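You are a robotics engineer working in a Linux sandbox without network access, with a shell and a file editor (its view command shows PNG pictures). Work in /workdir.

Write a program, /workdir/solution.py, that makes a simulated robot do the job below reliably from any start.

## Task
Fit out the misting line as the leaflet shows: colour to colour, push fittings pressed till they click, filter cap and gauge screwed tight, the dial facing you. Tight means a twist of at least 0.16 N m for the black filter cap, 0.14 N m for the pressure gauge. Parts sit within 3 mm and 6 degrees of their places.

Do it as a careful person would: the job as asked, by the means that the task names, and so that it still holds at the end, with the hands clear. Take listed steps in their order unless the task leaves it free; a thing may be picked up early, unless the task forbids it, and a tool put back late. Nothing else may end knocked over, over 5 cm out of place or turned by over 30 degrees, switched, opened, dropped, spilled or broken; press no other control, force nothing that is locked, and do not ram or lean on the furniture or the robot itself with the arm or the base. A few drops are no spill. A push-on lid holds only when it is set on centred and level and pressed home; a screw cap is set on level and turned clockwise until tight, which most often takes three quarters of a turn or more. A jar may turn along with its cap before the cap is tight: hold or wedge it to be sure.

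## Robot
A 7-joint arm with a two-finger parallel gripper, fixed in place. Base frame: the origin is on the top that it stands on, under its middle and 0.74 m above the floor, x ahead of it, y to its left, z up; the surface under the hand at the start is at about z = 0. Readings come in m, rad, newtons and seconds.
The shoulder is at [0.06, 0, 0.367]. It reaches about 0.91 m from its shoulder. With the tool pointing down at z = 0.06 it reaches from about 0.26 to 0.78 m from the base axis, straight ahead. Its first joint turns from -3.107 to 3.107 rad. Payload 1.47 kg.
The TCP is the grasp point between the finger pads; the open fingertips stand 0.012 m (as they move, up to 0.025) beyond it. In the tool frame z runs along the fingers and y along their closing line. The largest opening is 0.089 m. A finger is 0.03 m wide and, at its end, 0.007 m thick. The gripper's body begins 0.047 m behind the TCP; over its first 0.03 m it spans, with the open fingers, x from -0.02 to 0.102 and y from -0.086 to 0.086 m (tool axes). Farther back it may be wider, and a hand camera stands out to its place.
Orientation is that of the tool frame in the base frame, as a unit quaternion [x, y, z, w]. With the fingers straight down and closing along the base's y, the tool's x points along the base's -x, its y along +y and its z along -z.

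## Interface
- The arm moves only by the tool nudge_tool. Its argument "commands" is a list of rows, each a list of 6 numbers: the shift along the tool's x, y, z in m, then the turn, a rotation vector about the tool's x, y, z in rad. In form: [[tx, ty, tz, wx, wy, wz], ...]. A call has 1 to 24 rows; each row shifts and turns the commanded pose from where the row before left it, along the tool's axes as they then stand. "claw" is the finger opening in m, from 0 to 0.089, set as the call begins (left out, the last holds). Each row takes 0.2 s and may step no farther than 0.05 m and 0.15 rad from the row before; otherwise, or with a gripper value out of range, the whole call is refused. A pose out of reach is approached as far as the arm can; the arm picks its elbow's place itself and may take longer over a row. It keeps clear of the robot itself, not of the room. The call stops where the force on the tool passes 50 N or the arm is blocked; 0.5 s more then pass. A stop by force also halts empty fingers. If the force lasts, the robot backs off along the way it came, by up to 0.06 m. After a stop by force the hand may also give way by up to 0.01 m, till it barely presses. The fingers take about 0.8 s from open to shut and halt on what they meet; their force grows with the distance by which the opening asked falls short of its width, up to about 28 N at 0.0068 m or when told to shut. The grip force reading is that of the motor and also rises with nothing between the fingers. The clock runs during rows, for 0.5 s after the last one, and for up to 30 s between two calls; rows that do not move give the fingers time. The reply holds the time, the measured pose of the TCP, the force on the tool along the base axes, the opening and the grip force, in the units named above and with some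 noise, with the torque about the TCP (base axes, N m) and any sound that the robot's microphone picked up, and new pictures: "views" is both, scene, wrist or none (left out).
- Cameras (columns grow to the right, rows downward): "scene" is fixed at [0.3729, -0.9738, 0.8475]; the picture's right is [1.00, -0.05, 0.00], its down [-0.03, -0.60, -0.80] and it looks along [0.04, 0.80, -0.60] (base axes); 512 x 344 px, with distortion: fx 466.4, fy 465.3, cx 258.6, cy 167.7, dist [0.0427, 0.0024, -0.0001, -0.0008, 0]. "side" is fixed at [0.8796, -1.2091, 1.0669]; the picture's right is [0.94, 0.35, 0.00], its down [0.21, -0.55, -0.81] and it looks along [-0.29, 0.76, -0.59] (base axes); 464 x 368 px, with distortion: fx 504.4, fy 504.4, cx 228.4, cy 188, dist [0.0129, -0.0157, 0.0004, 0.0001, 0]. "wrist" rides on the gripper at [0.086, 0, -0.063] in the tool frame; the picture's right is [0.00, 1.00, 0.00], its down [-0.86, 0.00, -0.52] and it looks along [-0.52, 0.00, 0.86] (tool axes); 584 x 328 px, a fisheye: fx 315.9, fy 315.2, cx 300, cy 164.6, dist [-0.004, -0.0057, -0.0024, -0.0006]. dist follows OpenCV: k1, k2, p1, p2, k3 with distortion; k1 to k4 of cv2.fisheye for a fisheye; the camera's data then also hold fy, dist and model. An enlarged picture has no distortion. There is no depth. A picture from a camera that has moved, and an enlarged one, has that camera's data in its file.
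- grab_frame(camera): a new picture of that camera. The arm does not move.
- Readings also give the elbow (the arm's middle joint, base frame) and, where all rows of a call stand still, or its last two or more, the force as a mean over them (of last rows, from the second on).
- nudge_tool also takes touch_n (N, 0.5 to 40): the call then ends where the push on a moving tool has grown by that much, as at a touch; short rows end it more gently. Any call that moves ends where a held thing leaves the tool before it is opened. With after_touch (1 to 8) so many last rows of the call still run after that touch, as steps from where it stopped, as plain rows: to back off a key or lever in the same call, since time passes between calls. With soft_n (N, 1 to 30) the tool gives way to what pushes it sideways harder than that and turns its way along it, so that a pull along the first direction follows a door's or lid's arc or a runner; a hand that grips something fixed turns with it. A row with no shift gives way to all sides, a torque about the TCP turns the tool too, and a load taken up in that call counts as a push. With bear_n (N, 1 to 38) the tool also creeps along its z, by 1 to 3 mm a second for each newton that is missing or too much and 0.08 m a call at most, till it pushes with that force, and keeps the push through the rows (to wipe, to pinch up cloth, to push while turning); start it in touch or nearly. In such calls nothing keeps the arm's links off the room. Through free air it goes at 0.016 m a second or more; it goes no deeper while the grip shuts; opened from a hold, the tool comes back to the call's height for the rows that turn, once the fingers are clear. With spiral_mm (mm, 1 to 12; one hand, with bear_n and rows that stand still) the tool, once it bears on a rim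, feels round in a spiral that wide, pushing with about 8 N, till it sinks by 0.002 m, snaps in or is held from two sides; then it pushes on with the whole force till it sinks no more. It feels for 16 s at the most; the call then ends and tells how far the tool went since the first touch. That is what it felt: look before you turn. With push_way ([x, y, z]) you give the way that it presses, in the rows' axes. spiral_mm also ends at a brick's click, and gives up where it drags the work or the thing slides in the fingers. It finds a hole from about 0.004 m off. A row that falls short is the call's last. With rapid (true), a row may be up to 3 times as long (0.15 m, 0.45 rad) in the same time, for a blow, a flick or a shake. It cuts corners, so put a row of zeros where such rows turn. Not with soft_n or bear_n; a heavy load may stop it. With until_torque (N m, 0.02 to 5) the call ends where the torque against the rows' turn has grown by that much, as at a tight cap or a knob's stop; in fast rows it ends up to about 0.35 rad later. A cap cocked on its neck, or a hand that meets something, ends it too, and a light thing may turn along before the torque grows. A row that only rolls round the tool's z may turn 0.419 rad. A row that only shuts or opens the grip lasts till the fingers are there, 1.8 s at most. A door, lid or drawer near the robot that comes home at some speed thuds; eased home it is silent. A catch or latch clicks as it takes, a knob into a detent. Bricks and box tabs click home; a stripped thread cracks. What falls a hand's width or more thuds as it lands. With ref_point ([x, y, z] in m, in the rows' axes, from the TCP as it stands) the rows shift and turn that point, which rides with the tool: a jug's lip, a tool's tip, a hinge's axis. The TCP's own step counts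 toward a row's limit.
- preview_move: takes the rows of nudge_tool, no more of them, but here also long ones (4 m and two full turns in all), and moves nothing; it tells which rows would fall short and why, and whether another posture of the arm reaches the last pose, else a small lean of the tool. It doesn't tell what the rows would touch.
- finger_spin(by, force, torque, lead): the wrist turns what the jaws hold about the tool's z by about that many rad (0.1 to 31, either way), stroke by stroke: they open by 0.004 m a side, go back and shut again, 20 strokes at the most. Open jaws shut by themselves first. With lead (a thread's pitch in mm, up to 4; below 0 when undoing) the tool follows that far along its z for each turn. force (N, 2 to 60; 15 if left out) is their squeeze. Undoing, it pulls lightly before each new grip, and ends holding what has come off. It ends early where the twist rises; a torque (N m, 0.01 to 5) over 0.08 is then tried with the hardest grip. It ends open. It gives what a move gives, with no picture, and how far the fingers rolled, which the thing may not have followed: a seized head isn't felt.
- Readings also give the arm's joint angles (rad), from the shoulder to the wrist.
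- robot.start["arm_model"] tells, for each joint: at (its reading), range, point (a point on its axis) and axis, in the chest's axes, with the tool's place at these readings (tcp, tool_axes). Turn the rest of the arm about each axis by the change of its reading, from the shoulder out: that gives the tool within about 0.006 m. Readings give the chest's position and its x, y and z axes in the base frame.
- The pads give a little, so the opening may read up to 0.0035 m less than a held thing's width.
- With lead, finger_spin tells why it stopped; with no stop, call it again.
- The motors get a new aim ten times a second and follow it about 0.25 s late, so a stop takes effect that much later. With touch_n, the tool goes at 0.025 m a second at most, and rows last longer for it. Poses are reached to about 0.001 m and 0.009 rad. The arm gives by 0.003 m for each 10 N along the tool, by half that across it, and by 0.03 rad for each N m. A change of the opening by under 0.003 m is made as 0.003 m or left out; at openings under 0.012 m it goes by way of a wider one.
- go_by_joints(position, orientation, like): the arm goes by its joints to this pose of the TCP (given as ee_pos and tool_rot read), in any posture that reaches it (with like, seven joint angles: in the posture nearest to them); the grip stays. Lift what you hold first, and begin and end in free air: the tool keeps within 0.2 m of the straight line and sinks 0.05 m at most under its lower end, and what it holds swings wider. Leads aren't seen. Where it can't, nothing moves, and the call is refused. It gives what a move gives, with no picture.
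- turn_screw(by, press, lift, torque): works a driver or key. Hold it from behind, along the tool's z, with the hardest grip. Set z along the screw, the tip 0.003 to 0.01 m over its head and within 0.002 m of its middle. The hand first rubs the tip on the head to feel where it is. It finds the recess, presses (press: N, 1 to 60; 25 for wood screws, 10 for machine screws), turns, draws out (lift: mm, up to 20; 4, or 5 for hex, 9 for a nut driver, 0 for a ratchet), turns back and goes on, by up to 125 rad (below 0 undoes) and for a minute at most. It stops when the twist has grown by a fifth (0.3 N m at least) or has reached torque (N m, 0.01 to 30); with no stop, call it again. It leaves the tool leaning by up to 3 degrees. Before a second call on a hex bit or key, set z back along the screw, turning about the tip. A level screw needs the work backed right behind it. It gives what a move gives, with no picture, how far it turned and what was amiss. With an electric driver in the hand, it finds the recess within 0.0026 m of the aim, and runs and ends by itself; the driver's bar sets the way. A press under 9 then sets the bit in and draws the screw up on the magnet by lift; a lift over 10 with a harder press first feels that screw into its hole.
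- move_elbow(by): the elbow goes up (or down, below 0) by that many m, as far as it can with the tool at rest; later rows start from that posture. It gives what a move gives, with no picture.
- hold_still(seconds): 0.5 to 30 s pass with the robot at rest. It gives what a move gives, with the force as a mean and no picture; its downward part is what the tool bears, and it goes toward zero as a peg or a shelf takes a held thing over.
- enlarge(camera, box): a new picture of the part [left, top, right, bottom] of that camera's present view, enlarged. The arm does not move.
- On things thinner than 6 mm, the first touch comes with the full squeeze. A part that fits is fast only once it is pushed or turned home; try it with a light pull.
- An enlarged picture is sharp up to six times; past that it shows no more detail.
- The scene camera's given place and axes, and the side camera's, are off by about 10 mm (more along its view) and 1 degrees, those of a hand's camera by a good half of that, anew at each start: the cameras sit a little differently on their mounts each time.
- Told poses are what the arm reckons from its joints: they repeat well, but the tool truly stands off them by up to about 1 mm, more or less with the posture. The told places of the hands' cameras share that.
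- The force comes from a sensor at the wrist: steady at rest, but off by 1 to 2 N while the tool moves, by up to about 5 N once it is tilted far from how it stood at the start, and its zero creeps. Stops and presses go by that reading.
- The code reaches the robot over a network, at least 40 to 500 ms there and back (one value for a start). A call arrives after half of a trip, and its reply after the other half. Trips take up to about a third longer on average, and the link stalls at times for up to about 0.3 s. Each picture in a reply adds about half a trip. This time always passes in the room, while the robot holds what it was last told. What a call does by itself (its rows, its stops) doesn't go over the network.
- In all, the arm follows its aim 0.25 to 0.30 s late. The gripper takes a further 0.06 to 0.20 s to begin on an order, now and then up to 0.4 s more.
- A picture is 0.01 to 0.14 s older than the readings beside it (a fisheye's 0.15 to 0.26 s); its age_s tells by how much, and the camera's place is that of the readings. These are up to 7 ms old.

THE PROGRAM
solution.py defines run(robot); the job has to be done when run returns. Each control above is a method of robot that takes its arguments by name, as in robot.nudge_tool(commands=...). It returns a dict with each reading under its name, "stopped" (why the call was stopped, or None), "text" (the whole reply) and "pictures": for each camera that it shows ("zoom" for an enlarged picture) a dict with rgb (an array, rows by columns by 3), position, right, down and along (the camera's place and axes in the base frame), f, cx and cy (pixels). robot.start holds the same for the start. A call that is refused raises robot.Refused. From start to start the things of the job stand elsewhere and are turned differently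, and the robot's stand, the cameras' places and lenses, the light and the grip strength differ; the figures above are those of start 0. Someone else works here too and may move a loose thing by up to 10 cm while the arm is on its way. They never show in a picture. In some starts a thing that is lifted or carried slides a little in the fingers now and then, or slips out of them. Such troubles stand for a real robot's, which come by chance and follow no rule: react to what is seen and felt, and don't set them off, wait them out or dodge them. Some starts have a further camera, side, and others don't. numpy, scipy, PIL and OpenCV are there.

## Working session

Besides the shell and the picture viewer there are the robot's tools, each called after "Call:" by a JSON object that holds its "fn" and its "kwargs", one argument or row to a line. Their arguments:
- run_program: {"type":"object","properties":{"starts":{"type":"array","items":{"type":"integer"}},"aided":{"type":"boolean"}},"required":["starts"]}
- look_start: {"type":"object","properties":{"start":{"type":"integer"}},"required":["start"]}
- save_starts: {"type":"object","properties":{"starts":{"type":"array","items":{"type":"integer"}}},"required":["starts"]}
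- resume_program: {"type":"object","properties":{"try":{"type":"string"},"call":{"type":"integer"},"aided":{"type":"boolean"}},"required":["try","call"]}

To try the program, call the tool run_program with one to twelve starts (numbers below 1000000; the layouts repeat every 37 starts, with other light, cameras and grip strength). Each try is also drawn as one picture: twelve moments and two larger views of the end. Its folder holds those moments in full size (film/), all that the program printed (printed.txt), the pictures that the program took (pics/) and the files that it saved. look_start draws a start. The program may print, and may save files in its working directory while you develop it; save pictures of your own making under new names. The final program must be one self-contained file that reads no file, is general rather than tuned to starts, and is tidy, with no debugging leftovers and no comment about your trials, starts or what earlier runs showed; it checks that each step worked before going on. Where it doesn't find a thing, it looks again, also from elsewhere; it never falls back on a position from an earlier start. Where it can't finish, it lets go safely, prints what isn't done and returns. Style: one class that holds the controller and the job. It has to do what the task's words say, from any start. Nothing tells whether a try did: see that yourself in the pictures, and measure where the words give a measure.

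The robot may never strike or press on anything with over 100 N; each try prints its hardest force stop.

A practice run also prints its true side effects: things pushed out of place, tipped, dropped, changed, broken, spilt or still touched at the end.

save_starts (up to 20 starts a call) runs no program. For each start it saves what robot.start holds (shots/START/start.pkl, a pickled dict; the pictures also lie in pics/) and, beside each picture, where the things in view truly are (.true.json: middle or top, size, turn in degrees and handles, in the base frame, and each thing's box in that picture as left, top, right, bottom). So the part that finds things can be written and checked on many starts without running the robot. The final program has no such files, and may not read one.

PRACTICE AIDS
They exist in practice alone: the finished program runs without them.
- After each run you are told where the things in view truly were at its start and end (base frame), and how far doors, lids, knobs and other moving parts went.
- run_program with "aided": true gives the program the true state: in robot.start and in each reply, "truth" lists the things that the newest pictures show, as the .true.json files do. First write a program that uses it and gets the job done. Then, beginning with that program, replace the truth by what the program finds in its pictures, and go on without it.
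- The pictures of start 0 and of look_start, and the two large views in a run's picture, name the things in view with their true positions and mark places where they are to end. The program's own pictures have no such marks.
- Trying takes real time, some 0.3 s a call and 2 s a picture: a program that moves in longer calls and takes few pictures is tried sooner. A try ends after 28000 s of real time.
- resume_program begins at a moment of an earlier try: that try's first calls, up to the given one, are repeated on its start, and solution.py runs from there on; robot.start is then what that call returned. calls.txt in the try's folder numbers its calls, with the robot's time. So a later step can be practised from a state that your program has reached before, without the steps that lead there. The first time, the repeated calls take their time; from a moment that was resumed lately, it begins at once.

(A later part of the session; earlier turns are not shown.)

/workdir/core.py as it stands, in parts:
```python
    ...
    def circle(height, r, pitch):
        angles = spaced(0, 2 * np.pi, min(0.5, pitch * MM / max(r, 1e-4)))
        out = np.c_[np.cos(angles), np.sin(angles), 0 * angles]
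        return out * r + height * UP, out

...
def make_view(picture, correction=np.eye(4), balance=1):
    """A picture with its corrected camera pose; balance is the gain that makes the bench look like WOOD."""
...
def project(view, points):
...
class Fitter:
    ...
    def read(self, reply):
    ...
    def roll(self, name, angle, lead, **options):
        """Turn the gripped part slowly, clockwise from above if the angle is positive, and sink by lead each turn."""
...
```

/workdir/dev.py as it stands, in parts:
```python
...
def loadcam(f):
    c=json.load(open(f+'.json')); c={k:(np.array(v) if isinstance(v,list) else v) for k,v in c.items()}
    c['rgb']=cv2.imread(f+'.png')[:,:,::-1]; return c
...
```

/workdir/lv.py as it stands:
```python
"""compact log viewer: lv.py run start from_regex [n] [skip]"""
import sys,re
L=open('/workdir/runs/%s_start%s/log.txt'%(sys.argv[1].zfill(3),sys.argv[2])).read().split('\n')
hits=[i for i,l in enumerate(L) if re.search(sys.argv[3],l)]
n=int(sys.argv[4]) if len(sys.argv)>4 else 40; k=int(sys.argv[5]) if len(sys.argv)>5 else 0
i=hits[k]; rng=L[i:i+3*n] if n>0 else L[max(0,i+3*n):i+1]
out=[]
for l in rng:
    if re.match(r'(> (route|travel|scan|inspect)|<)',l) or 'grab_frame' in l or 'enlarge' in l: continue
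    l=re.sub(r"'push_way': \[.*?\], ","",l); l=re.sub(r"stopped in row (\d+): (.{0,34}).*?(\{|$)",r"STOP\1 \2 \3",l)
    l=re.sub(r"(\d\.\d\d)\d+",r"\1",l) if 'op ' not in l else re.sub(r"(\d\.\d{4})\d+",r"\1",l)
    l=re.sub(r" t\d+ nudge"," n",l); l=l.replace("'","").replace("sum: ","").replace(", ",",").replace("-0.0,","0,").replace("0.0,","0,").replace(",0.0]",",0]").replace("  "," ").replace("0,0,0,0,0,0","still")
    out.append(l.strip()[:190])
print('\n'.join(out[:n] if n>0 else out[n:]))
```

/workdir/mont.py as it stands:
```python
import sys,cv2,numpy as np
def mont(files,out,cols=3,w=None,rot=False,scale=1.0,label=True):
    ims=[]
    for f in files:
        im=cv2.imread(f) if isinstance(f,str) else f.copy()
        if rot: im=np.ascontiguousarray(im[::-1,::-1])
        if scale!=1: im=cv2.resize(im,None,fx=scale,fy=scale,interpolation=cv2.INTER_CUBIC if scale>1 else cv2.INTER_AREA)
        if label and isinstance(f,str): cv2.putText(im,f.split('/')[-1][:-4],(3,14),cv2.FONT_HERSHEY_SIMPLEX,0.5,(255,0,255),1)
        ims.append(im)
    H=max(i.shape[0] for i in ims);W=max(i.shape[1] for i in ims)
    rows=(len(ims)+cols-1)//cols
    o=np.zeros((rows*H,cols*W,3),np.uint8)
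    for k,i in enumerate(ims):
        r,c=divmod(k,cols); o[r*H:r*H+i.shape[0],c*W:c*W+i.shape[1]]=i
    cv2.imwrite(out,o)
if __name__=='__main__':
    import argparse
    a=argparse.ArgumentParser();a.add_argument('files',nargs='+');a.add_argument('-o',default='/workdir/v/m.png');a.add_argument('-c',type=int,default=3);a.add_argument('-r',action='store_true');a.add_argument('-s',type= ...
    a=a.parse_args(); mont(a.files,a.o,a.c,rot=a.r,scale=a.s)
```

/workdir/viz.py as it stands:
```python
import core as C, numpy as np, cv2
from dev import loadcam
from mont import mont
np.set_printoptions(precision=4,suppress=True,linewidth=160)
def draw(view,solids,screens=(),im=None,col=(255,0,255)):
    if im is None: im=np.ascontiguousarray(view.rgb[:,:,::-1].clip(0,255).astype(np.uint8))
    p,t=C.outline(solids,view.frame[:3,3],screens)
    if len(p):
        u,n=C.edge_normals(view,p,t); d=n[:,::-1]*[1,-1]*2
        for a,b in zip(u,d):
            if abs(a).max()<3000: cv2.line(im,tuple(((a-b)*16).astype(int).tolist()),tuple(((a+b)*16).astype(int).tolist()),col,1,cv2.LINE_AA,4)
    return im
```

View /workdir/runs/024_start3/film.png

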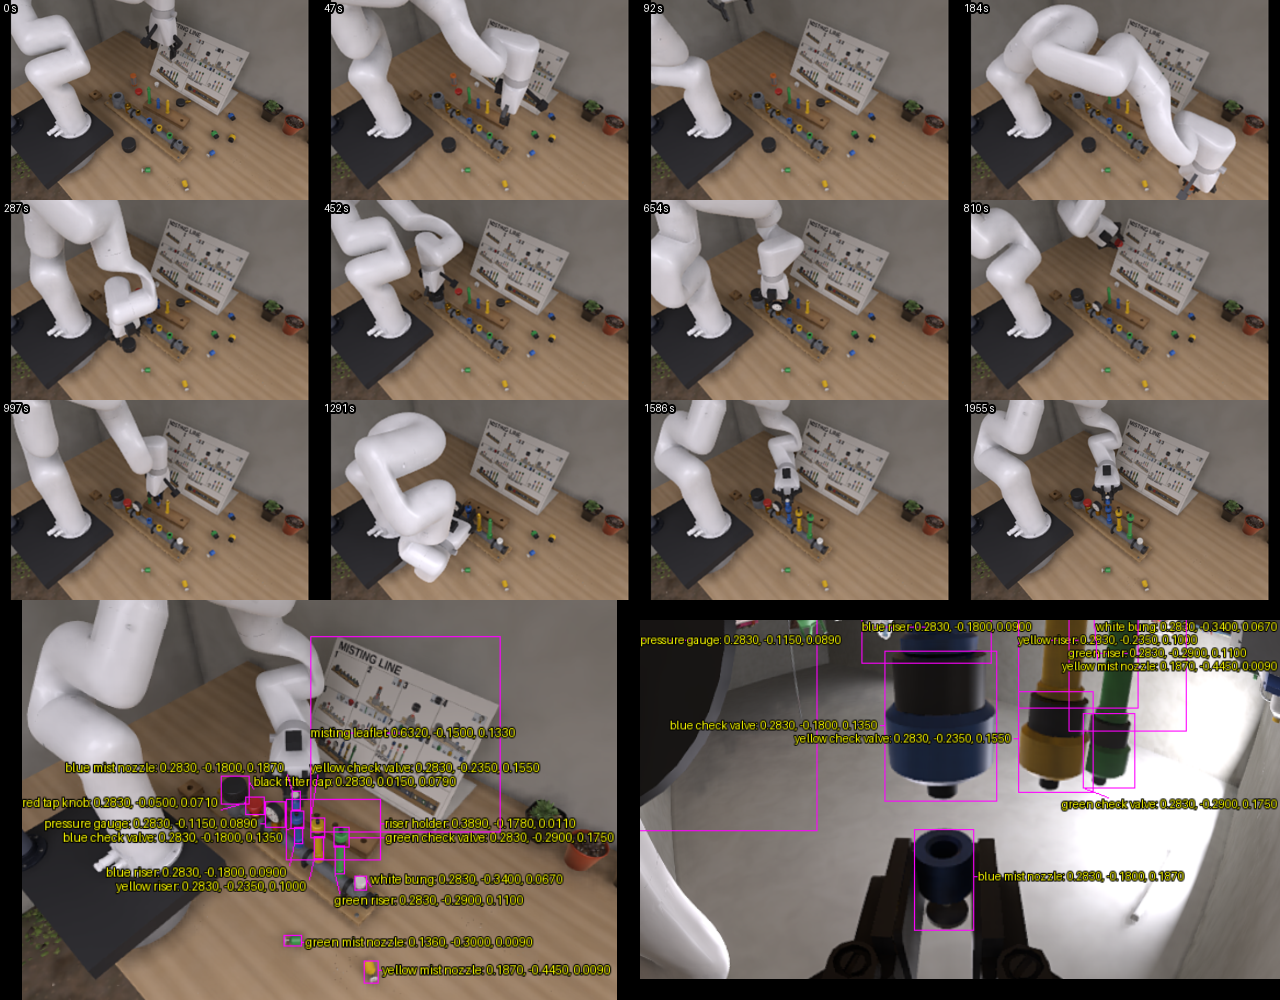

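```bash
cd /workdir && for p in 'blue riser' 'blue valve' ; do echo "== $p"; awk "/CHECKPOINT $p/,/RESULT $p/" runs/024_start3/log.txt > /tmp/x.txt; python3 - <<'E'
import re
L=open('/tmp/x.txt').read().split('\n')
i=[k for k,l in enumerate(L) if l.startswith('> sight_base')][0]
for l in L[i:]:
    if re.match(r'(> (route|travel|scan|inspect)|<)',l) or 'grab_frame' in l or 'enlarge' in l: continue
    l=re.sub(r"stopped in row (\d+): (.{0,14}).*?(\{|$)",r"STOP\1 \3",l)
    l=re.sub(r"(\d\.\d\d)\d+",r"\1",l); l=re.sub(r" t\d+ nudge"," n",l); l=l.replace("'","").replace("sum: ","").replace(", ",",").replace("-0.0,","0,").replace("0.0,","0,").replace("  "," ")
    l=re.sub(r"\] \[[-\d.,]*\] op.*?(STOP|\{|$)",r"] \1",l)
    print(l.strip()[:150])
E
done
```

```text
== blue riser
> sight_base blue riser
#535 n {[0,0,0,0,0,0.0]} [ 284. -180.6 147.1] F [-0.46,-0.29,-0.99]
fit blue port m0.93 p0.97 s0.89 [ 282.7 -179.9  -0.2] [0. 0. 1.]
fit blue riser m0.87 p0.95 s0.79 [ 283.8 -180.2  85.9] [ 0.  -0.00 1.  ]
#538 n {touch_n: 5,[-0.1,0.8,12.0,0.6,3.8,3.9]} [ 282.6 -179.9 135.4] F [-0.3,-0.4,-0.9]
#539 n {touch_n: 5,[0.2,-0.1,0.1,6.7,-4.1,-6.1]} [ 283.3 -180.4 135.4] F [-0.6,-0.6,-0.8]
#540 n {touch_n: 5,[0,-0.1,0.1,-5.8,-1.1,3.9]} [ 283.3 -180.5 135.3] F [-0.6,-0.4,-1.0]
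fit blue riser m0.83 p0.90 s0.75 [ 282.8 -179.6  73.9] [ 0.00 -0.00 1.  ]
#542 n {touch_n: 5,[-0.1,0.2,6.1,1.1,2.9,-6.1]} [ 283.1 -180.5 129.1] F [-0.7,-0.4,-0.9]
> push 7 0.01
#543 n {[0,0,0,0,0,0.0]} [ 283.2 -180.5 129.2] F [-0.57,-0.35,-0.83]
#544 n {touch_n: 2,[0,-0.2,17.9,0,0,0.0]} [ 283.2 -181.4 115.5] F [-0.4,0.2,-0.2] STOP2
#545 n {[-0.1,0,1.0,0,0,0.0]} [ 283.4 -181.4 115.4] F [-0.73,0.31,2.14]
#546 n {[-0.1,0,1.0,0,0,0.0]} [ 283.5 -181.3 115.4] F [-0.81,-0.06,4.21]
#547 n {[0,0,1.0,0,0,0.0]} [ 283.7 -181.3 115.3] F [-1.38,0.43,7.05]
#548 n {[-0.1,0.2,-2.2,0,0,0.0]} [ 283.5 -181.  115.4] F [-0.31,-0.57,2.07]
#549 n {claw: 0.02,[0,0,0,0,0,0.0]} [ 282.8 -180.1 114.3] F [-0.42,-0.44,0.02]
#550 n {touch_n: 8,[0,0.3,-40,0,0,0.0]} [ 282.2 -180.6 154.6] F [-0.6,-0.4,-1.1]
> fasten blue riser
> press blue riser 44
> hover blue riser 0.10 0
#551 n {[0,0.2,-20,0,0,0.0]} [ 281.9 -180.9 174.7] F [-0.5,-0.4,-1.0]
#552 t1028 go_by {q: [-0.65,-0.40,-0.02,2.85,-0.02,0.69,1.10],dq: 0.03} [ 283. -179.9 196.2] F [-0.4,-0.4,-1.3]
#553 n {[0.1,0,0,2.5,-3.1,-0.6]} [ 283.3 -180.4 197. ] F [-0.5,-0.6,-1.2]
#554 n {claw: 0,[0,0,0,0,0,0.0]} [ 283.3 -180.4 196.9] F [-0.46,-0.45,-1.19]
#555 n {touch_n: 6,[-0.1,0.4,40.6,-2.5,3.1,-0.6]} [ 282.7 -179.7 156.1] F [-0.5,-0.4,-0.8]
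#556 n {touch_n: 6,[0.2,-0.2,-0.1,-2.5,3.1,-0.6]} [ 283.5 -180.4 156. ] F [-0.5,-0.3,-0.8]
#557 n {touch_n: 6,[-0.1,0.3,-0.1,1.0,-4.4,-0.6]} [ 282.6 -179.8 156. ] F [-0.5,-0.4,-0.8]
#558 n {touch_n: 6,[0.1,-0.2,-0.1,1.0,-4.4,-0.6]} [ 283.4 -180.4 155.9] F [-0.6,-0.3,-0.9]
> push 44 0.01
#559 n {[0,0,0,0,0,0.0]} [ 283.4 -180.4 156. ] F [-0.56,-0.24,-0.76]
#560 n {touch_n: 2,[0.1,0,11.2,0,0,0.0]} [ 283.6 -180.6 152.8] F [-0.4,-0.3,-0.1] STOP2
#561 n {[0,0,1.0,0,0,0.0]} [ 283.7 -180.8 152.7] F [-0.84,-0.26,1.75]
#562 n {[0,0,1.0,0,0,0.0]} [ 284.2 -181.  152.6] F [-1.08,-0.02,4.16]
#563 n {[0,0.1,1.0,0,0,0.0]} [ 284.5 -181.  152.6] F [-1.44,0.05,6.38]
#564 n {[0,0.1,1.0,0,0,0.0]} [ 285. -181.5 152.6] F [-1.94,0.47,8.73]
#565 n {[0,0.2,1.0,0,0,0.0]} [ 284.5 -181.9 152.6] F [-1.62,0.75,10.9]
#566 n {[-0.1,0.1,1.0,0,0,0.0]} [ 285.2 -182.  152.5] F [-2.01,0.82,12.91]
#567 n {[-0.1,0.2,1.0,0,0,0.0]} [ 284.8 -182.3 152.3] F [-1.73,1.17,14.49]
#568 n {[-0.1,0.2,1.0,0,0,0.0]} [ 285.3 -182.7 152.1] F [-2.03,0.94,16.26]
#569 n {[-0.1,0.2,1.0,0,0,0.0]} [ 285.3 -182.8 152.1] F [-2.01,1.14,17.09]
#570 n {[-0.1,0.2,1.0,0,0,0.0]} [ 285.9 -182.4 151.9] F [-2.62,0.64,19.26]
#571 n {[0,0.2,1.0,0,0,0.0]} [ 285.9 -182.9 151.8] F [-2.49,1.28,21.55]
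#572 n {[-0.1,0.2,1.0,0,0,0.0]} [ 284.9 -182.3 151.1] F [-3.94,2.93,24.31] {heard: snap}
#573 n {[-0.4,0.5,-7.0,0,0,0.0]} [ 282.3 -179.9 151.4] F [-1.59,1.19,9.32]
#574 n {[-0.1,-0.2,-20,0,0,0.0]} [ 281.8 -179.1 167.5] F [-0.7,-0.2,-1.3]
RESULT blue riser True 2.49e-05

== blue valve
> sight_base blue valve
#701 n {[0,0,0,0,0,0.0]} [ 267.4 -185.  159.4] F [0.25,-3.97,-0.4]
fit blue riser m0.00 p0.00 s0.00 [ 283. -180.2  52.8] [0. 0. 1.]
#703 n {[0.2,3.2,24.6,1.2,-1.2,-1.6]} [ 289.5 -175.3 159. ] F [0,-4.1,-0.6]
fit blue riser m0.00 p0.00 s0.00 [ 283. -180.2  52.8] [0. 0. 1.]
#705 n {[-0.3,16.0,-8.9,1.2,-1.2,-1.6]} [ 277.7 -163.3 159.2] F [0.5,-4.0,-0.7]
fit blue riser m0.00 p0.00 s0.00 [ 283. -180.2  52.8] [0. 0. 1.]
fit blue valve m0.53 p0.25 s0.69 [ 294.2 -158.3 147.5] [-0.00 0.00 1.  ]
#708 n {touch_n: 5,[12.5,-18.3,-16.2,-5.2,2.7,4.8]} [ 266.1 -183.9 146.9] F [0,-3.7,-0.5]
#709 n {touch_n: 5,[0,-0.7,0.1,0.6,4.2,4.9]} [ 266.8 -185.1 146.5] F [0.2,-3.9,-0.4]
fit blue valve m0.54 p0.29 s0.66 [ 283.2 -180.  135.2] [-0.00 -0.00 1.  ]
#711 n {touch_n: 5,[5.7,0,-0.2,7.6,2.7,-2.0]} [ 266. -185.5 140.9] F [0.1,-3.9,-0.4]
#712 n {touch_n: 5,[0.1,0.1,0.3,-2.4,-7.6,0.9]} [ 266.7 -184.7 141. ] F [0,-4.0,-0.6]
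#713 n {touch_n: 5,[0.1,-0.2,-0.1,-3.6,2.7,-2.1]} [ 266.8 -184.7 141. ] F [0.1,-3.9,-0.6]
#714 n {touch_n: 5,[0.1,-0.2,-0.1,-0.8,2.7,-2.1]} [ 266. -185.7 141.1] F [0.1,-3.9,-0.6]
> push 7 0.01
#715 n {[0,0,0,0,0,0.0]} [ 265.9 -185.6 141. ] F [0.18,-3.9,-0.57]
#716 n {touch_n: 2,[16.2,0.1,0.1,0,0,0.0]} [ 266.6 -185.7 138.2] F [-0.1,-3.1,0.7] STOP1
#717 n {[1.0,0.1,0,0,0,0.0]} [ 266.6 -185.5 138. ] F [-0.08,-3.13,2.89]
#718 n {[1.0,0.1,0,0,0,0.0]} [ 266.9 -185.2 137.6] F [-0.45,-2.95,5.32]
#719 n {[1.0,0.1,0,0,0,0.0]} [ 266.9 -185.1 137.6] F [-0.55,-2.93,5.57]
#720 n {[1.0,0.1,0,0,0,0.0]} [ 266.7 -184.8 137.1] F [-0.33,-2.25,8.59]
#721 n {[-2.6,0.3,0,0,0,0.0]} [ 266.7 -184.4 137.2] F [0.23,-3.1,0.41]
#722 n {bear_n: 9,spiral_mm: 2,push_way: [0.99,0.00,0.00],[0,0,0,0,0,0.0]} [ 266.3 -184.  128.6] F [-0.6,-2.67,5.36] STOP3 {the tool went since the fi
#723 n {claw: 0.04,[0,0,0,0,0,0.0]} [ 266.3 -184.  128.6] F [0.2,-3.98,0.07]
#724 n {touch_n: 8,[-40,-0.2,0.6,0,0,0.0]} [ 266.1 -183.6 168. ] F [0.3,-4.0,-0.6]
> fasten blue valve
> press blue valve 44
> hover blue valve 0.06 0
#725 n {[-100,-0.6,1.3,0,0,0.0]} [ 265.9 -183.7 268.3] F [0.3,-4.0,-0.2]
#726 t1297 go_by {q: [-1.03,-0.19,-0.16,2.81,0.59,1.26,0.04],dq: 0.04} [230.9 -96.1 194.1] F [-0.9,-2.7,-1.1]
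#727 t1299 go_by {q: [-0.68,-0.48,0.00,2.82,0.00,0.80,-0.09],dq: 0.01} [ 282.9 -180.1 222.6] F [-0.3,-0.9,-1.0]
#728 n {[0.1,0,0.2,-0.6,-1.9,-1.3]} [ 282.9 -180.1 222.5] F [-0.1,-1.0,-0.9]
#729 n {claw: 0,[0,0,0,0,0,0.0]} [ 282.8 -180.1 222.5] F [-0.17,-0.96,-0.88]
#730 n {touch_n: 6,[0.2,0,40.3,-2.5,-1.3,-3.2]} [ 283.2 -180.2 181.4] F [0.1,-0.8,-0.7]
#731 n {touch_n: 6,[-0.1,0,-0.4,5.0,2.7,6.9]} [ 283.2 -180.3 182.4] F [-0.2,-0.9,-0.8]
> push 44 0.01
#732 n {[0,0,0,0,0,0.0]} [ 283.2 -180.3 182.4] F [-0.19,-0.91,-0.73]
#733 n {touch_n: 2,[0,0,11.1,0,0,0.0]} [ 283.6 -180.4 178.8] F [-0.4,-0.6,0.7] STOP2
#734 n {[0,0,1.0,0,0,0.0]} [ 283.8 -180.6 178.8] F [-0.43,-0.73,1.82]
#735 n {[0,0,1.0,0,0,0.0]} [ 284.1 -180.8 178.7] F [-1.36,-0.02,4.53]
#736 n {[-0.1,0,1.0,0,0,0.0]} [ 284.1 -180.7 178.7] F [-1.37,-0.2,6.56]
#737 n {[-0.1,0,1.0,0,0,0.0]} [ 284.1 -180.6 178.4] F [-2.11,0.12,8.89]
#738 n {[-0.2,0,1.0,0,0,0.0]} [ 284.4 -180.8 178.4] F [-3.02,0.74,11.5]
#739 n {[-0.3,0,1.0,0,0,0.0]} [ 284. -181.1 178.4] F [-2.06,1.4,13.3]
#740 n {[-0.3,-0.1,1.0,0,0,0.0]} [ 284.5 -181.1 178.3] F [-3.11,1.23,15.65]
#741 n {[-0.4,0,1.0,0,0,0.0]} [ 284.4 -181.4 178.1] F [-2.41,1.62,17.29]
#742 n {[-0.3,-0.1,1.0,0,0,0.0]} [ 285.2 -181.4 177.9] F [-2.96,1.06,19.14]
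#743 n {[-0.3,0,1.0,0,0,0.0]} [ 285.1 -181.6 177.9] F [-2.02,1.04,19.08]
#744 n {[-0.3,-0.1,1.0,0,0,0.0]} [ 285.4 -182.1 177.6] F [-1.69,1.1,20.3]
#745 n {[-0.2,-0.1,1.0,0,0,0.0]} [ 285.4 -182.1 177.6] F [-2.21,1.28,23.06]
#746 n {[-0.3,-0.1,1.0,0,0,0.0]} [ 285.6 -182.3 177.5] F [-3.13,1.94,25.64]
#747 n {[-0.4,-0.1,1.0,0,0,0.0]} [ 284.2 -181.1 177.3] F [-4.98,3.35,28.49] {heard: snap}
#748 n {[-0.9,-0.2,-8.2,0,0,0.0]} [ 282.9 -179.9 177.3] F [0.5,-1.45,9.39]
#749 n {[0.2,0,-20,0,0,0.0]} [ 280.2 -177.8 192.7] F [0,-1.4,-0.7]
RESULT blue valve True 0.00
```

```bash
cd /workdir && python3 lv.py 24 1 '> screw_in' 48; echo; tail -22 runs/024_start2/log.txt | cut -c1-220
```

```text
> screw_in cap
> hover cap 0.03 0.07
#155 n {[-10.6,-0.1,-38.6,0,0,0]} [192.6 212.7 178.8] F [0.4,-0.1,-1.0] [-0.03,0.09,-0.01] op 0.0712
#156 t282 go_by {q: [0.649,-0.456,0.211,2.597,0.368,0.908,0.845],dq: 0.01} [260. 292.7 294.9] F [0.7,0.3,-0.2] [-0.05,0.1,0.03] op 0.0712
#157 t284 go_by {q: [0.305,-0.639,0.443,2.429,0.681,0.911,1.532],dq: 0.0} [307.1 339.8 429.9] F [0.9,0.3,0.4] [-0.06,0.12,0.07] op 0.0712
#158 t286 go_by {q: [0.197,-0.37,0.675,2.461,1.412,0.403,1.463],dq: 0.02} [373. 394.4 380.2] F [1.4,0.3,0.9] [-0.13,0.18,0.14] op 0.0712
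#159 t288 go_by {q: [0.07,-0.117,0.93,2.499,2.084,-0.08,1.473],dq: 0.07} [375.8 314.2 250.5] F [0.9,0.7,0.5] [-0.1,0.15,0.05] op 0.0712
#160 t290 go_by {q: [-0.059,0.143,1.173,2.51,2.892,-0.586,1.328],dq: 0.02} [189.7 210.9 164.1] F [0.6,-0.1,-0.2] [0.01,0.1,0.01] op 0.0712
#161 n {[0.1,-0.2,20.3,2.0,6.0,-0.2]} [189.9 210.9 143.8] F [0.6,0.2,-0.3] [-0.04,0.1,0] op 0.0712
#162 n {claw: 0.07,[still]} [189.9 210.9 143.9] F [0.85,0.28,-0.37] [-0.04,0.1,0] op 0.0712
#163 n {touch_n: 6,[-0.1,-0.1,40.1,0,-8.0,-0.2]} [189.4 210.4 103.7] F [0.5,0,-0.4] [-0.02,0.08,0.01] op 0.0712
#164 n {touch_n: 6,[-0.2,0.2,-0.1,0,-2.0,-0.2]} [190.4 210.7 104. ] F [0.7,0.3,-0.4] [-0.06,0.12,0] op 0.0712
#165 n {touch_n: 6,[0.3,0,0.1,0,-2.0,-0.2]} [189.1 210.7 103.8] F [0.4,0,-0.5] [-0.02,0.05,0.01] op 0.0712
#166 n {touch_n: 6,[-0.3,0,0,2.0,6.0,-0.2]} [189.6 210.9 103.9] F [0.8,0.3,-0.3] [-0.05,0.1,0.01] op 0.0712
> grip cap
#167 n {touch_n: 6,[-0.1,-0.1,0,-8.0,0,-0.0]} [189.6 210.9 103.9] F [0.4,0.4,-0.4] [-0.07,0.06,0.01] op 0.0712
#168 n {claw: 0,[still]} [190. 210.6 104. ] F [0.39,0.23,-0.22] [-0.07,0.02,0.01] op 0.0556
#169 n {until_torque: 0.1,[0,0,0.3,0,0,565.0]} [190. 210.3 103.7] F [0.02,0.3,-0.16] [-0.03,0.07,0] op 0.0556
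#170 n {until_torque: 0.1,[0,0,0.1,0,0,157.0]} [189.9 210.3 103.6] F [1.28,0.04,2.44] [0.21,0,0.04] op 0.0556
> regrip cap 0.89
! regrip the hand has no room to turn
#171 n {claw: 0.07,[still]} [189.8 210.2 103.6] F [0.64,0.42,-0.46] [-0.1,0.08,0] op 0.0696
#172 n {[-0.2,0,-40,0,0,0]} [189.8 210.8 143.4] F [0.3,-0.1,-0.3] [0.01,0.04,0.01] op 0.0696
! screw_in the hand has no room to turn
! fasten the hand has no room to turn
> fasten cap
> screw_in cap
> hover cap 0.03 0.07
#173 t311 go_by {q: [0.293,-0.096,0.738,2.592,2.199,-0.173,2.103],dq: 0.07} [341.5 263.6 208.4] F [0.4,0.5,0.5] [-0.09,0.08,0.01] op 0.0696
#174 t313 go_by {q: [0.41,-0.358,0.564,2.677,1.442,0.155,2.244],dq: 0.01} [356.4 325.2 297.9] F [0.9,0.1,0.2] [-0.05,0.11,0.08] op 0.0696
#175 t315 go_by {q: [0.459,-0.618,0.45,2.751,0.737,0.501,2.327],dq: 0.02} [307.7 310.6 324.7] F [0.4,0.4,0.6] [-0.11,0.06,0.01] op 0.0696
#176 t317 go_by {q: [0.738,-0.578,0.23,2.873,0.37,0.592,1.77],dq: 0.01} [246.4 271.7 249.6] F [0.7,0.3,0.4] [-0.06,0.1,0.03] op 0.0696
#177 t319 go_by {q: [0.998,-0.548,0.026,2.997,0.021,0.689,1.206],dq: 0.02} [189.7 211. 183.9] F [0.7,0.4,-0.6] [-0.05,0.09,0.02] op 0.0696
#178 n {[0,0.3,40.4,-4.2,-1.6,3.5]} [189.8 210.5 143.9] F [0.3,-0.3,-0.3] [0.04,0.06,0] op 0.0696
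#179 n {claw: 0.07,[still]} [189.8 210.5 143.9] F [0.43,-0.3,-0.28] [0.05,0.06,0] op 0.0696
#180 n {touch_n: 6,[-0.1,-0.3,40.4,2.0,-0.2,-0.5]} [189.6 210.6 103. ] F [0.5,-0.2,-0.4] [0.02,0.08,0.01] op 0.0696
#181 n {touch_n: 6,[0,-0.1,-0.2,2.2,1.8,-0.5]} [189.6 210.6 103.1] F [0.8,-0.1,-0.2] [0.02,0.13,0.01] op 0.0696
> grip cap
#182 n {touch_n: 6,[0,-0.1,-0.2,0.2,2.0,0]} [189.6 210.6 103.1] F [0.6,0.1,-0.3] [-0.02,0.09,0.02] op 0.0696
#183 n {claw: 0,[still]} [189. 210.1 102.8] F [-0.65,-1.72,0.81] [-0.17,0.04,-0.01] op 0.0556
#184 n {until_torque: 0.1,[0,0,0.1,0,0,289.0]} [189. 210.1 102.7] F [-1.79,-2.05,-0.22] [-0.16,0.18,0] op 0.0556
> regrip cap 0.19
! regrip the hand has no room to turn
#185 n {claw: 0.07,[still]} [189.6 211.2 103. ] F [-0.49,-0.94,-0.99] [-0.04,0.06,0.01] op 0.0696
#186 n {[0.1,0,-40,0,0,0]} [189.8 211.1 142.9] F [0.4,-0.1,-0.9] [0,0.05,0] op 0.0696
! screw_in the hand has no room to turn
! fasten the hand has no room to turn
> fasten cap

  #7 grab_frame 
> look_at 0.55
> travel
> route 0
  #8 t11 go_by {'q': [0.506, -0.829, -0.374, 2.512, -0.461, 0.909, 0.361], 'dq': 0.04} [439.4   0.7 452. ] F [0.3, 0.6, -1.6] [-0.06, -0.1, -0.04] op 0.0888  
  #9 t12 nudge {'sum': [-0.1, 0.5, -0.1, -3.2, -1.9, 1.5]} [438.9   0.2 451.7] F [0.4, 0.5, -1.7] [-0.05, -0.11, -0.03] op 0.0888  
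  #10 grab_frame 
> look_at 0.55
> travel
> route 0
  #11 t13 go_by {'q': [-0.178, -0.834, -0.387, 2.51, -0.471, 0.918, 0.368], 'dq': 0.02} [ 349.7 -244.1  452.1] F [0.5, 0.1, -1.9] [-0.09, -0.06, -0.01] op 0.0888  
  #12 t15 nudge {'sum': [0.2, 0.1, 0.1, -5.7, -0.8, 1.5]} [ 350.  -245.1  451.7] F [0.5, 0.2, -1.9] [-0.13, -0.06, -0.02] op 0.0888  
  #13 grab_frame 
< survey 11.7s (robot 10.5s)
> calibrate
> look_at 0.5 0
> travel
> route 0
! route no free way for the arm
! travel no free way for the arm
! look_at no free way for the arm
! calibrate no free way for the arm
```

View /workdir/runs/024_start1/film.png

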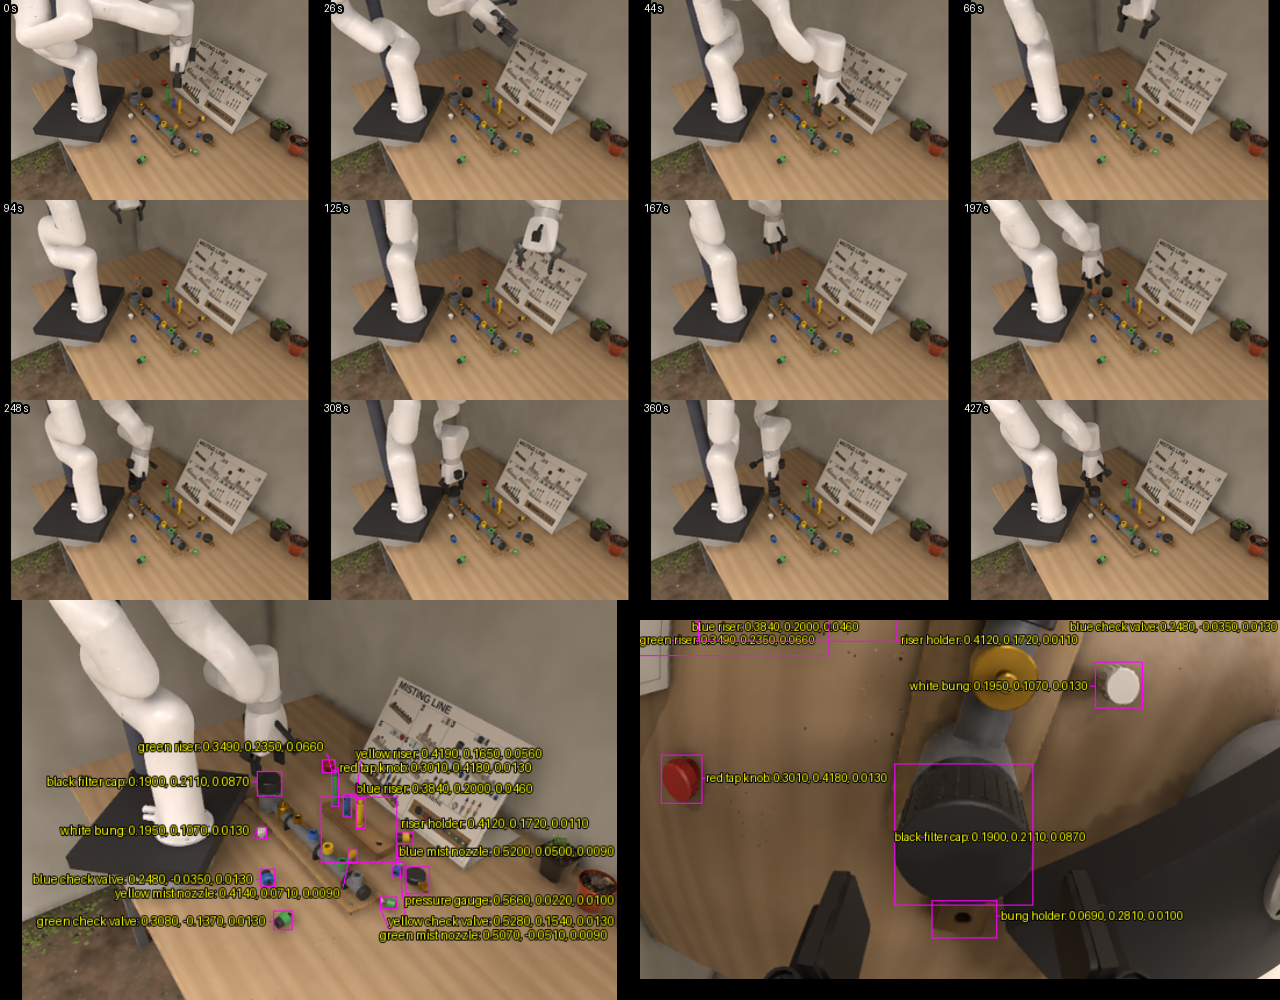

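```bash
cd /workdir && grep -n -B3 -A3 "stopped in row.*\(50\|blocked\|passed\)" runs/024_start1/log.txt | cut -c1-330 | head -40; python3 - <<'E'
import sys,pickle,json,glob
sys.path.insert(0,'/workdir')
import numpy as np
for s in range(37):
    p=glob.glob('shots/%d/pics/*scene*.true.json'%s)
    if not p: print(s,'none'); continue
E
ls shots | head -50 | tr '\n' ' '; ls shots/1/pics; ls *.py *.pkl *.json 2>/dev/null | tr '\n' ' '
```

```text
320-< hover 9.8s (robot 9.7s)
321-> push 6 0.01
322-  #112 t214 nudge {'sum': [0.0, 0.0, 0.0, 0.0, 0.0, 0.0]} [190.  211.5 116.9] F [0.47, -0.15, -0.2] [0.03, 0.06, 0.0] op 0.0  
323:  #113 t216 nudge {'touch_n': 2, 'sum': [-0.0, -0.0, 10.0, 0.0, 0.0, 0.0]} [190.6 211.9 111.9] F [0.3, 0.2, -0.1] [-0.03, 0.03, 0.01] op 0.0 stopped in row 2: the force on the tool passed its limit at 50 N (the readings are from after the stop); the commanded pose is now the measured one 
324-  #114 t217 nudge {'sum': [0.0, -0.0, 1.0, 0.0, 0.0, 0.0]} [190.7 212.1 111.7] F [0.27, -0.06, 2.29] [-0.08, 0.08, 0.0] op 0.0  
325-  #115 t219 nudge {'sum': [0.0, -0.0, 1.0, 0.0, 0.0, 0.0]} [190.8 212.3 111.6] F [-0.28, -1.4, 6.24] [-0.19, 0.14, 0.01] op 0.0  
326-  #116 t220 nudge {'sum': [-0.2, -0.1, -1.8, 0.0, 0.0, 0.0]} [190.8 211.1 111.8] F [0.47, -0.09, 0.46] [-0.01, 0.11, 0.01] op 0.0  
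--
387-< present 24.0s (robot 22.5s)
388-> push 7 0.030240835191682077
389-  #145 t264 nudge {'sum': [0.0, 0.0, 0.0, 0.0, 0.0, 0.0]} [194.4 214.4 117.7] F [0.64, -0.36, -0.68] [0.06, 0.12, -0.04] op 0.0552  
390:  #146 t265 nudge {'touch_n': 2, 'sum': [7.8, 0.0, 29.2, 0.0, 0.0, 0.0]} [193.5 213.8 100.8] F [1.2, -0.1, -0.8] [0.05, 0.12, -0.03] op 0.0552 stopped in row 2: the force on the tool passed its limit at 50 N (the readings are from after the stop); the commanded pose is now the measured one 
391-  #147 t267 nudge {'sum': [0.3, 0.0, 1.0, 0.0, 0.0, 0.0]} [193.7 214.4  99.4] F [1.17, 0.98, -1.55] [0.02, 0.03, -0.02] op 0.0552  
392-  #148 t268 nudge {'sum': [0.4, -0.1, 0.9, 0.0, 0.0, 0.0]} [193.7 214.4  99.4] F [0.79, 0.27, -0.49] [0.03, 0.02, -0.04] op 0.0552  
393-  #149 t270 nudge {'sum': [0.3, -0.0, 1.0, 0.0, 0.0, 0.0]} [193.7 214.4  99.3] F [-0.54, -1.67, 5.6] [-0.02, 0.06, -0.04] op 0.0552  
0 1 10 11 12 13 14 15 16 17 18 19 2 20 21 22 23 24 25 26 27 28 29 3 30 31 32 33 34 35 36 37 38 4 5 6 7 8 9 000_scene.json
000_scene.png
000_scene.true.json
000_side.json
000_side.png
000_side.true.json
000_wrist.json
000_wrist.png
000_wrist.true.json
bun.py cal0.pkl cal1.pkl cal2.pkl core.py dev.py devrun.py dv.py ex.py hi.py k0.py lv.py mont.py sc0.pkl solution.py t1.py t10.py t11.py t12.py t13.py t14.py t15.py t2.py t3.py t4.py t5.py t6.py t7.py t8.py t9.py tr.py viz.py 
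```

```bash
cd /workdir && cat dev.py viz.py mont.py | head -90; ls runs/024_start1/pics | head -80 | tr '\n' ' '
```

```text
import numpy as np, cv2, json, pickle
from scipy.spatial.transform import Rotation as Ro
np.set_printoptions(precision=4,suppress=True,linewidth=160)
Z=np.array([0,0,1.])
def unit(v): v=np.asarray(v,float); return v/np.linalg.norm(v)
def rv(v): return Ro.from_rotvec(v).as_matrix()
def loadcam(f):
    c=json.load(open(f+'.json')); c={k:(np.array(v) if isinstance(v,list) else v) for k,v in c.items()}
    c['rgb']=cv2.imread(f+'.png')[:,:,::-1]; return c
def camR(c): return np.array([c['right'],c['down'],c['along']]).T
def proj(c,X):
    X=np.atleast_2d(X); p=(X-c['position'])@camR(c); x=p[:,:2]/p[:,2:]
    if c.get('model')=='fisheye':
        r=np.linalg.norm(x,axis=1,keepdims=True)+1e-12;t=np.arctan(r);k=c['dist'];x=x/r*t*(1+k[0]*t**2+k[1]*t**4+k[2]*t**6+k[3]*t**8)
    elif c.get('model')=='radial':
        r2=(x**2).sum(1,keepdims=True);k=c['dist'];x=x*(1+k[0]*r2+k[1]*r2**2)
    return x*[c['f'],c.get('fy',c['f'])]+[c['cx'],c['cy']]
def ray(c,uv):
    uv=np.atleast_2d(np.asarray(uv,float));x=(uv-[c['cx'],c['cy']])/[c['f'],c.get('fy',c['f'])]
    if c.get('model')=='fisheye':
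        r=np.linalg.norm(x,axis=1,keepdims=True)+1e-12;t=r.copy();k=c['dist']
        for _ in range(6): t=r/(1+k[0]*t**2+k[1]*t**4+k[2]*t**6+k[3]*t**8)
        x=x/r*np.tan(t)
    elif c.get('model')=='radial':
        x0=x.copy();k=c['dist']
        for _ in range(6): r2=(x**2).sum(1,keepdims=True);x=x0/(1+k[0]*r2+k[1]*r2**2)
    d=np.c_[x,np.ones(len(x))]@camR(c).T
    return d/np.linalg.norm(d,axis=1,keepdims=True)
def onz(c,uv,z):
    d=ray(c,uv);return c['position']+d*((z-c['position'][2])/d[:,2:])
def tri(obs):
    A=np.zeros((3,3));b=np.zeros(3)
    for c,uv in obs:
        d=ray(c,uv)[0];M=np.eye(3)-np.outer(d,d);A+=M;b+=M@c['position']
    return np.linalg.solve(A,b)
def down(yaw):
    "tool down, camera side (tool x) toward yaw"
    x=np.array([np.cos(yaw),np.sin(yaw),0]);z=-Z;return np.array([x,np.cross(z,x),z]).T
def frame(z,xhint):
    z=unit(z);x=unit(xhint-z*(z@xhint));return np.array([x,np.cross(z,x),z]).T
class B:
    def __init__(s,robot):
        s.r=robot; s.last=robot.start; s.upd(robot.start)
    def upd(s,r):
        if 'ee_pos' in r:
            s.last=r; s.p=np.array(r['ee_pos']); s.R=Ro.from_quat(r['tool_rot']).as_matrix()
        return r
    def show(s,tag=''):
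        r=s.last; print(tag,'t',r['clock'],'p',r['ee_pos'],'F',r['wrist_force'],'T',r['ft_torque'],'op',r['opening'],'g',r['gripper_force'],'stop',r['stopped'],{k:v for k,v in r.items() if k not in('stopped','text','clock','ee_pos','tool_rot','wrist_force','ft_torque','opening','gripper_force','joint angles','elbow',"joints allow a turn about the tool's z of",'chest position','chest axes','truth','pictures','arm_model')})
    def rows(s,p,R,step=0.04,turn=0.14,n=None):
        w=Ro.from_matrix(s.R.T@R).as_rotvec();d=np.asarray(p)-s.p
        n=n or int(max(1,np.ceil(np.linalg.norm(d)/step),np.ceil(np.linalg.norm(w)/turn)))
        return [list((s.R@rv(w*i/n)).T@d/n)+list(w/n) for i in range(n)]
    def go(s,p,R=None,step=0.04,still=0,**k):
        R=s.R if R is None else R
        rows=s.rows(p,R,step)+[[0]*6]*still
        for i in range(0,len(rows),24):
            r=s.upd(s.r.nudge_tool(commands=[[float(v) for v in x] for x in rows[i:i+24]],**k))
            if r['stopped']: break
        return r
    def grip(s,w,**k): return s.upd(s.r.nudge_tool(commands=[[0]*6],claw=w,**k))
    def joints(s,p,R,like=None):
        k={} if like is None else dict(like=[float(v) for v in like])
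        return s.upd(s.r.go_by_joints(position=[float(v) for v in p],orientation=[float(v) for v in Ro.from_matrix(R).as_quat()],**k))
    def wcam(s):
        c=dict(s.r.start['pictures']['wrist']) if 'wrist' in s.r.start.get('pictures',{}) else dict(f=315.9,fy=315.2,cx=300,cy=164.6,dist=[-0.004,-0.0057,-0.0024,-0.0006],model='fisheye')
        c['position']=s.p+s.R@[0.0852,0,-0.063];c['right']=s.R@[0,1,0];c['down']=s.R@[-.8556,0,-.5177];c['along']=s.R@[-.5177,0,.8556];return c
    def zoom(s,X,half,cam='wrist'):
        c=s.wcam() if cam=='wrist' else s.cams[cam]
        u=proj(c,X)[0];h=half*c['f']/np.linalg.norm(X-c['position'])
        W,H=(584,328) if cam=='wrist' else c['rgb'].shape[1::-1]
        box=[max(0,u[0]-h),max(0,u[1]-h),min(W,u[0]+h),min(H,u[1]+h)]
        return s.r.enlarge(camera=cam,box=[int(round(v)) for v in box])['pictures']['zoom']
    def viewpose(s,X,dist,az,tilt,off=0.15):
        "camera at dist from X, standing toward azimuth az, tilt from the vertical; X is off rad above the picture's middle"
        e=np.array([np.cos(az)*np.sin(tilt),np.sin(az)*np.sin(tilt),np.cos(tilt)])
        R=down(az)@rv([0,-(tilt+off-0.544),0])
        return X+dist*e-R@[0.0852,0,-0.063],R

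PT=np.array([[.06,0,.367],[.06,0,.367],[.06,0,.66],[.1125,0,.66],[.035,0,1.0025],[.035,0,1.0025],[-.041,0,1.0995],[-.041,0,1.2493]])
AX=np.array([[0,0,1.],[0,1,0],[0,0,1],[0,1,0],[0,0,1],[0,1,0],[0,0,1]])
LIM=np.array([[-3.05433, 3.05433], [-2.02458, 2.05949], [-3.05433, 3.05433], [-0.05236, 3.15905], [-3.05433, 3.05433], [-1.65806, 3.10669], [-3.05433, 3.05433]])
def fk(q):
    q=np.atleast_2d(q);n=len(q);R=np.tile(np.eye(3),(n,1,1));p=np.tile(PT[0],(n,1));P=[];A=[]
    for j in range(7):
        P.append(p);A.append(R@AX[j]);R=R@Ro.from_rotvec(q[:,j:j+1]*AX[j]).as_matrix();p=p+R@(PT[j+1]-PT[j])
    return p,R*[-1,-1,1],np.stack(P,1),np.stack(A,1)
def ik(p,R,q,it=60,pull=0.1):
    q=np.array(q,float);mid=np.array([0,0,0,1.6,0,1.2,0]);w=np.array([.1,.1,1,0,.3,0,.1])
    for i in range(it):
000_scene.json 000_scene.png 000_side.json 000_side.png 000_wrist.json 000_wrist.png 008_wrist.json 008_wrist.png 012_wrist.json 012_wrist.png 016_wrist.json 016_wrist.png 019_zoom.json 019_zoom.png 026_zoom.json 026_zoom.png 032_zoom.json 032_zoom.png 036_zoom.json 036_zoom.png 041_zoom.json 041_zoom.png 047_zoom.json 047_zoom.png 052_zoom.json 052_zoom.png 057_zoom.json 057_zoom.png 062_wrist.json 062_wrist.png 063_zoom.json 063_zoom.png 064_zoom.json 064_zoom.png 066_zoom.json 066_zoom.png 067_zoom.json 067_zoom.png 069_zoom.json 069_zoom.png 070_zoom.json 070_zoom.png 071_zoom.json 071_zoom.png 073_zoom.json 073_zoom.png 078_wrist.json 078_wrist.png 079_zoom.json 079_zoom.png 080_zoom.json 080_zoom.png 082_zoom.json 082_zoom.png 083_zoom.json 083_zoom.png 085_zoom.json 085_zoom.png 086_zoom.json 086_zoom.png 088_zoom.json 088_zoom.png 094_wrist.json 094_wrist.png 095_zoom.json 095_zoom.png 101_zoom.json 101_zoom.png 107_zoom.json 107_zoom.png 108_zoom.json 108_zoom.png 112_zoom.json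 112_zoom.png 149_wrist.json 149_wrist.png 150_zoom.json 150_zoom.png 157_zoom.json 157_zoom.png 
```

```bash
cd /workdir && cat > t16.py <<'E'
import sys,pickle; import numpy as np, cv2
import core as C; from dev import loadcam
n,d=pickle.load(open('runs/024_start1/ck_cap.pkl','rb'))
out=[]
for f in ['008_wrist','012_wrist','062_wrist','078_wrist','094_wrist','149_wrist']:
    c=loadcam('runs/024_start1/pics/'+f); v=C.make_view(c,d['correction'])
    im=cv2.resize(np.clip((v.rgb/255)**0.6*255,0,255).astype(np.uint8)[:,:,::-1],None,fx=1.3,fy=1.3)
    for z,col in ((0.1,(0,0,255)),(0.05,(0,255,0)),(0,(255,0,0))):
        t=np.linspace(0,1,30)[:,None]
        cs=np.array([(-.125,-.125,z),(.145,-.125,z),(.145,.215,z),(-.125,.215,z)])
        for a,b in zip(cs,np.roll(cs,1,0)):
            for p in C.project(v,a+t*(b-a))*1.3: 
                if abs(p).max()<3000: cv2.circle(im,tuple(p.round().astype(int).tolist()),1,col,-1)
    out.append(im)
cv2.imwrite('v/a.png',np.vstack([np.hstack(out[i:i+2]) for i in (0,2,4)]))
E
python3 t16.py
```

```text
(no output)
```

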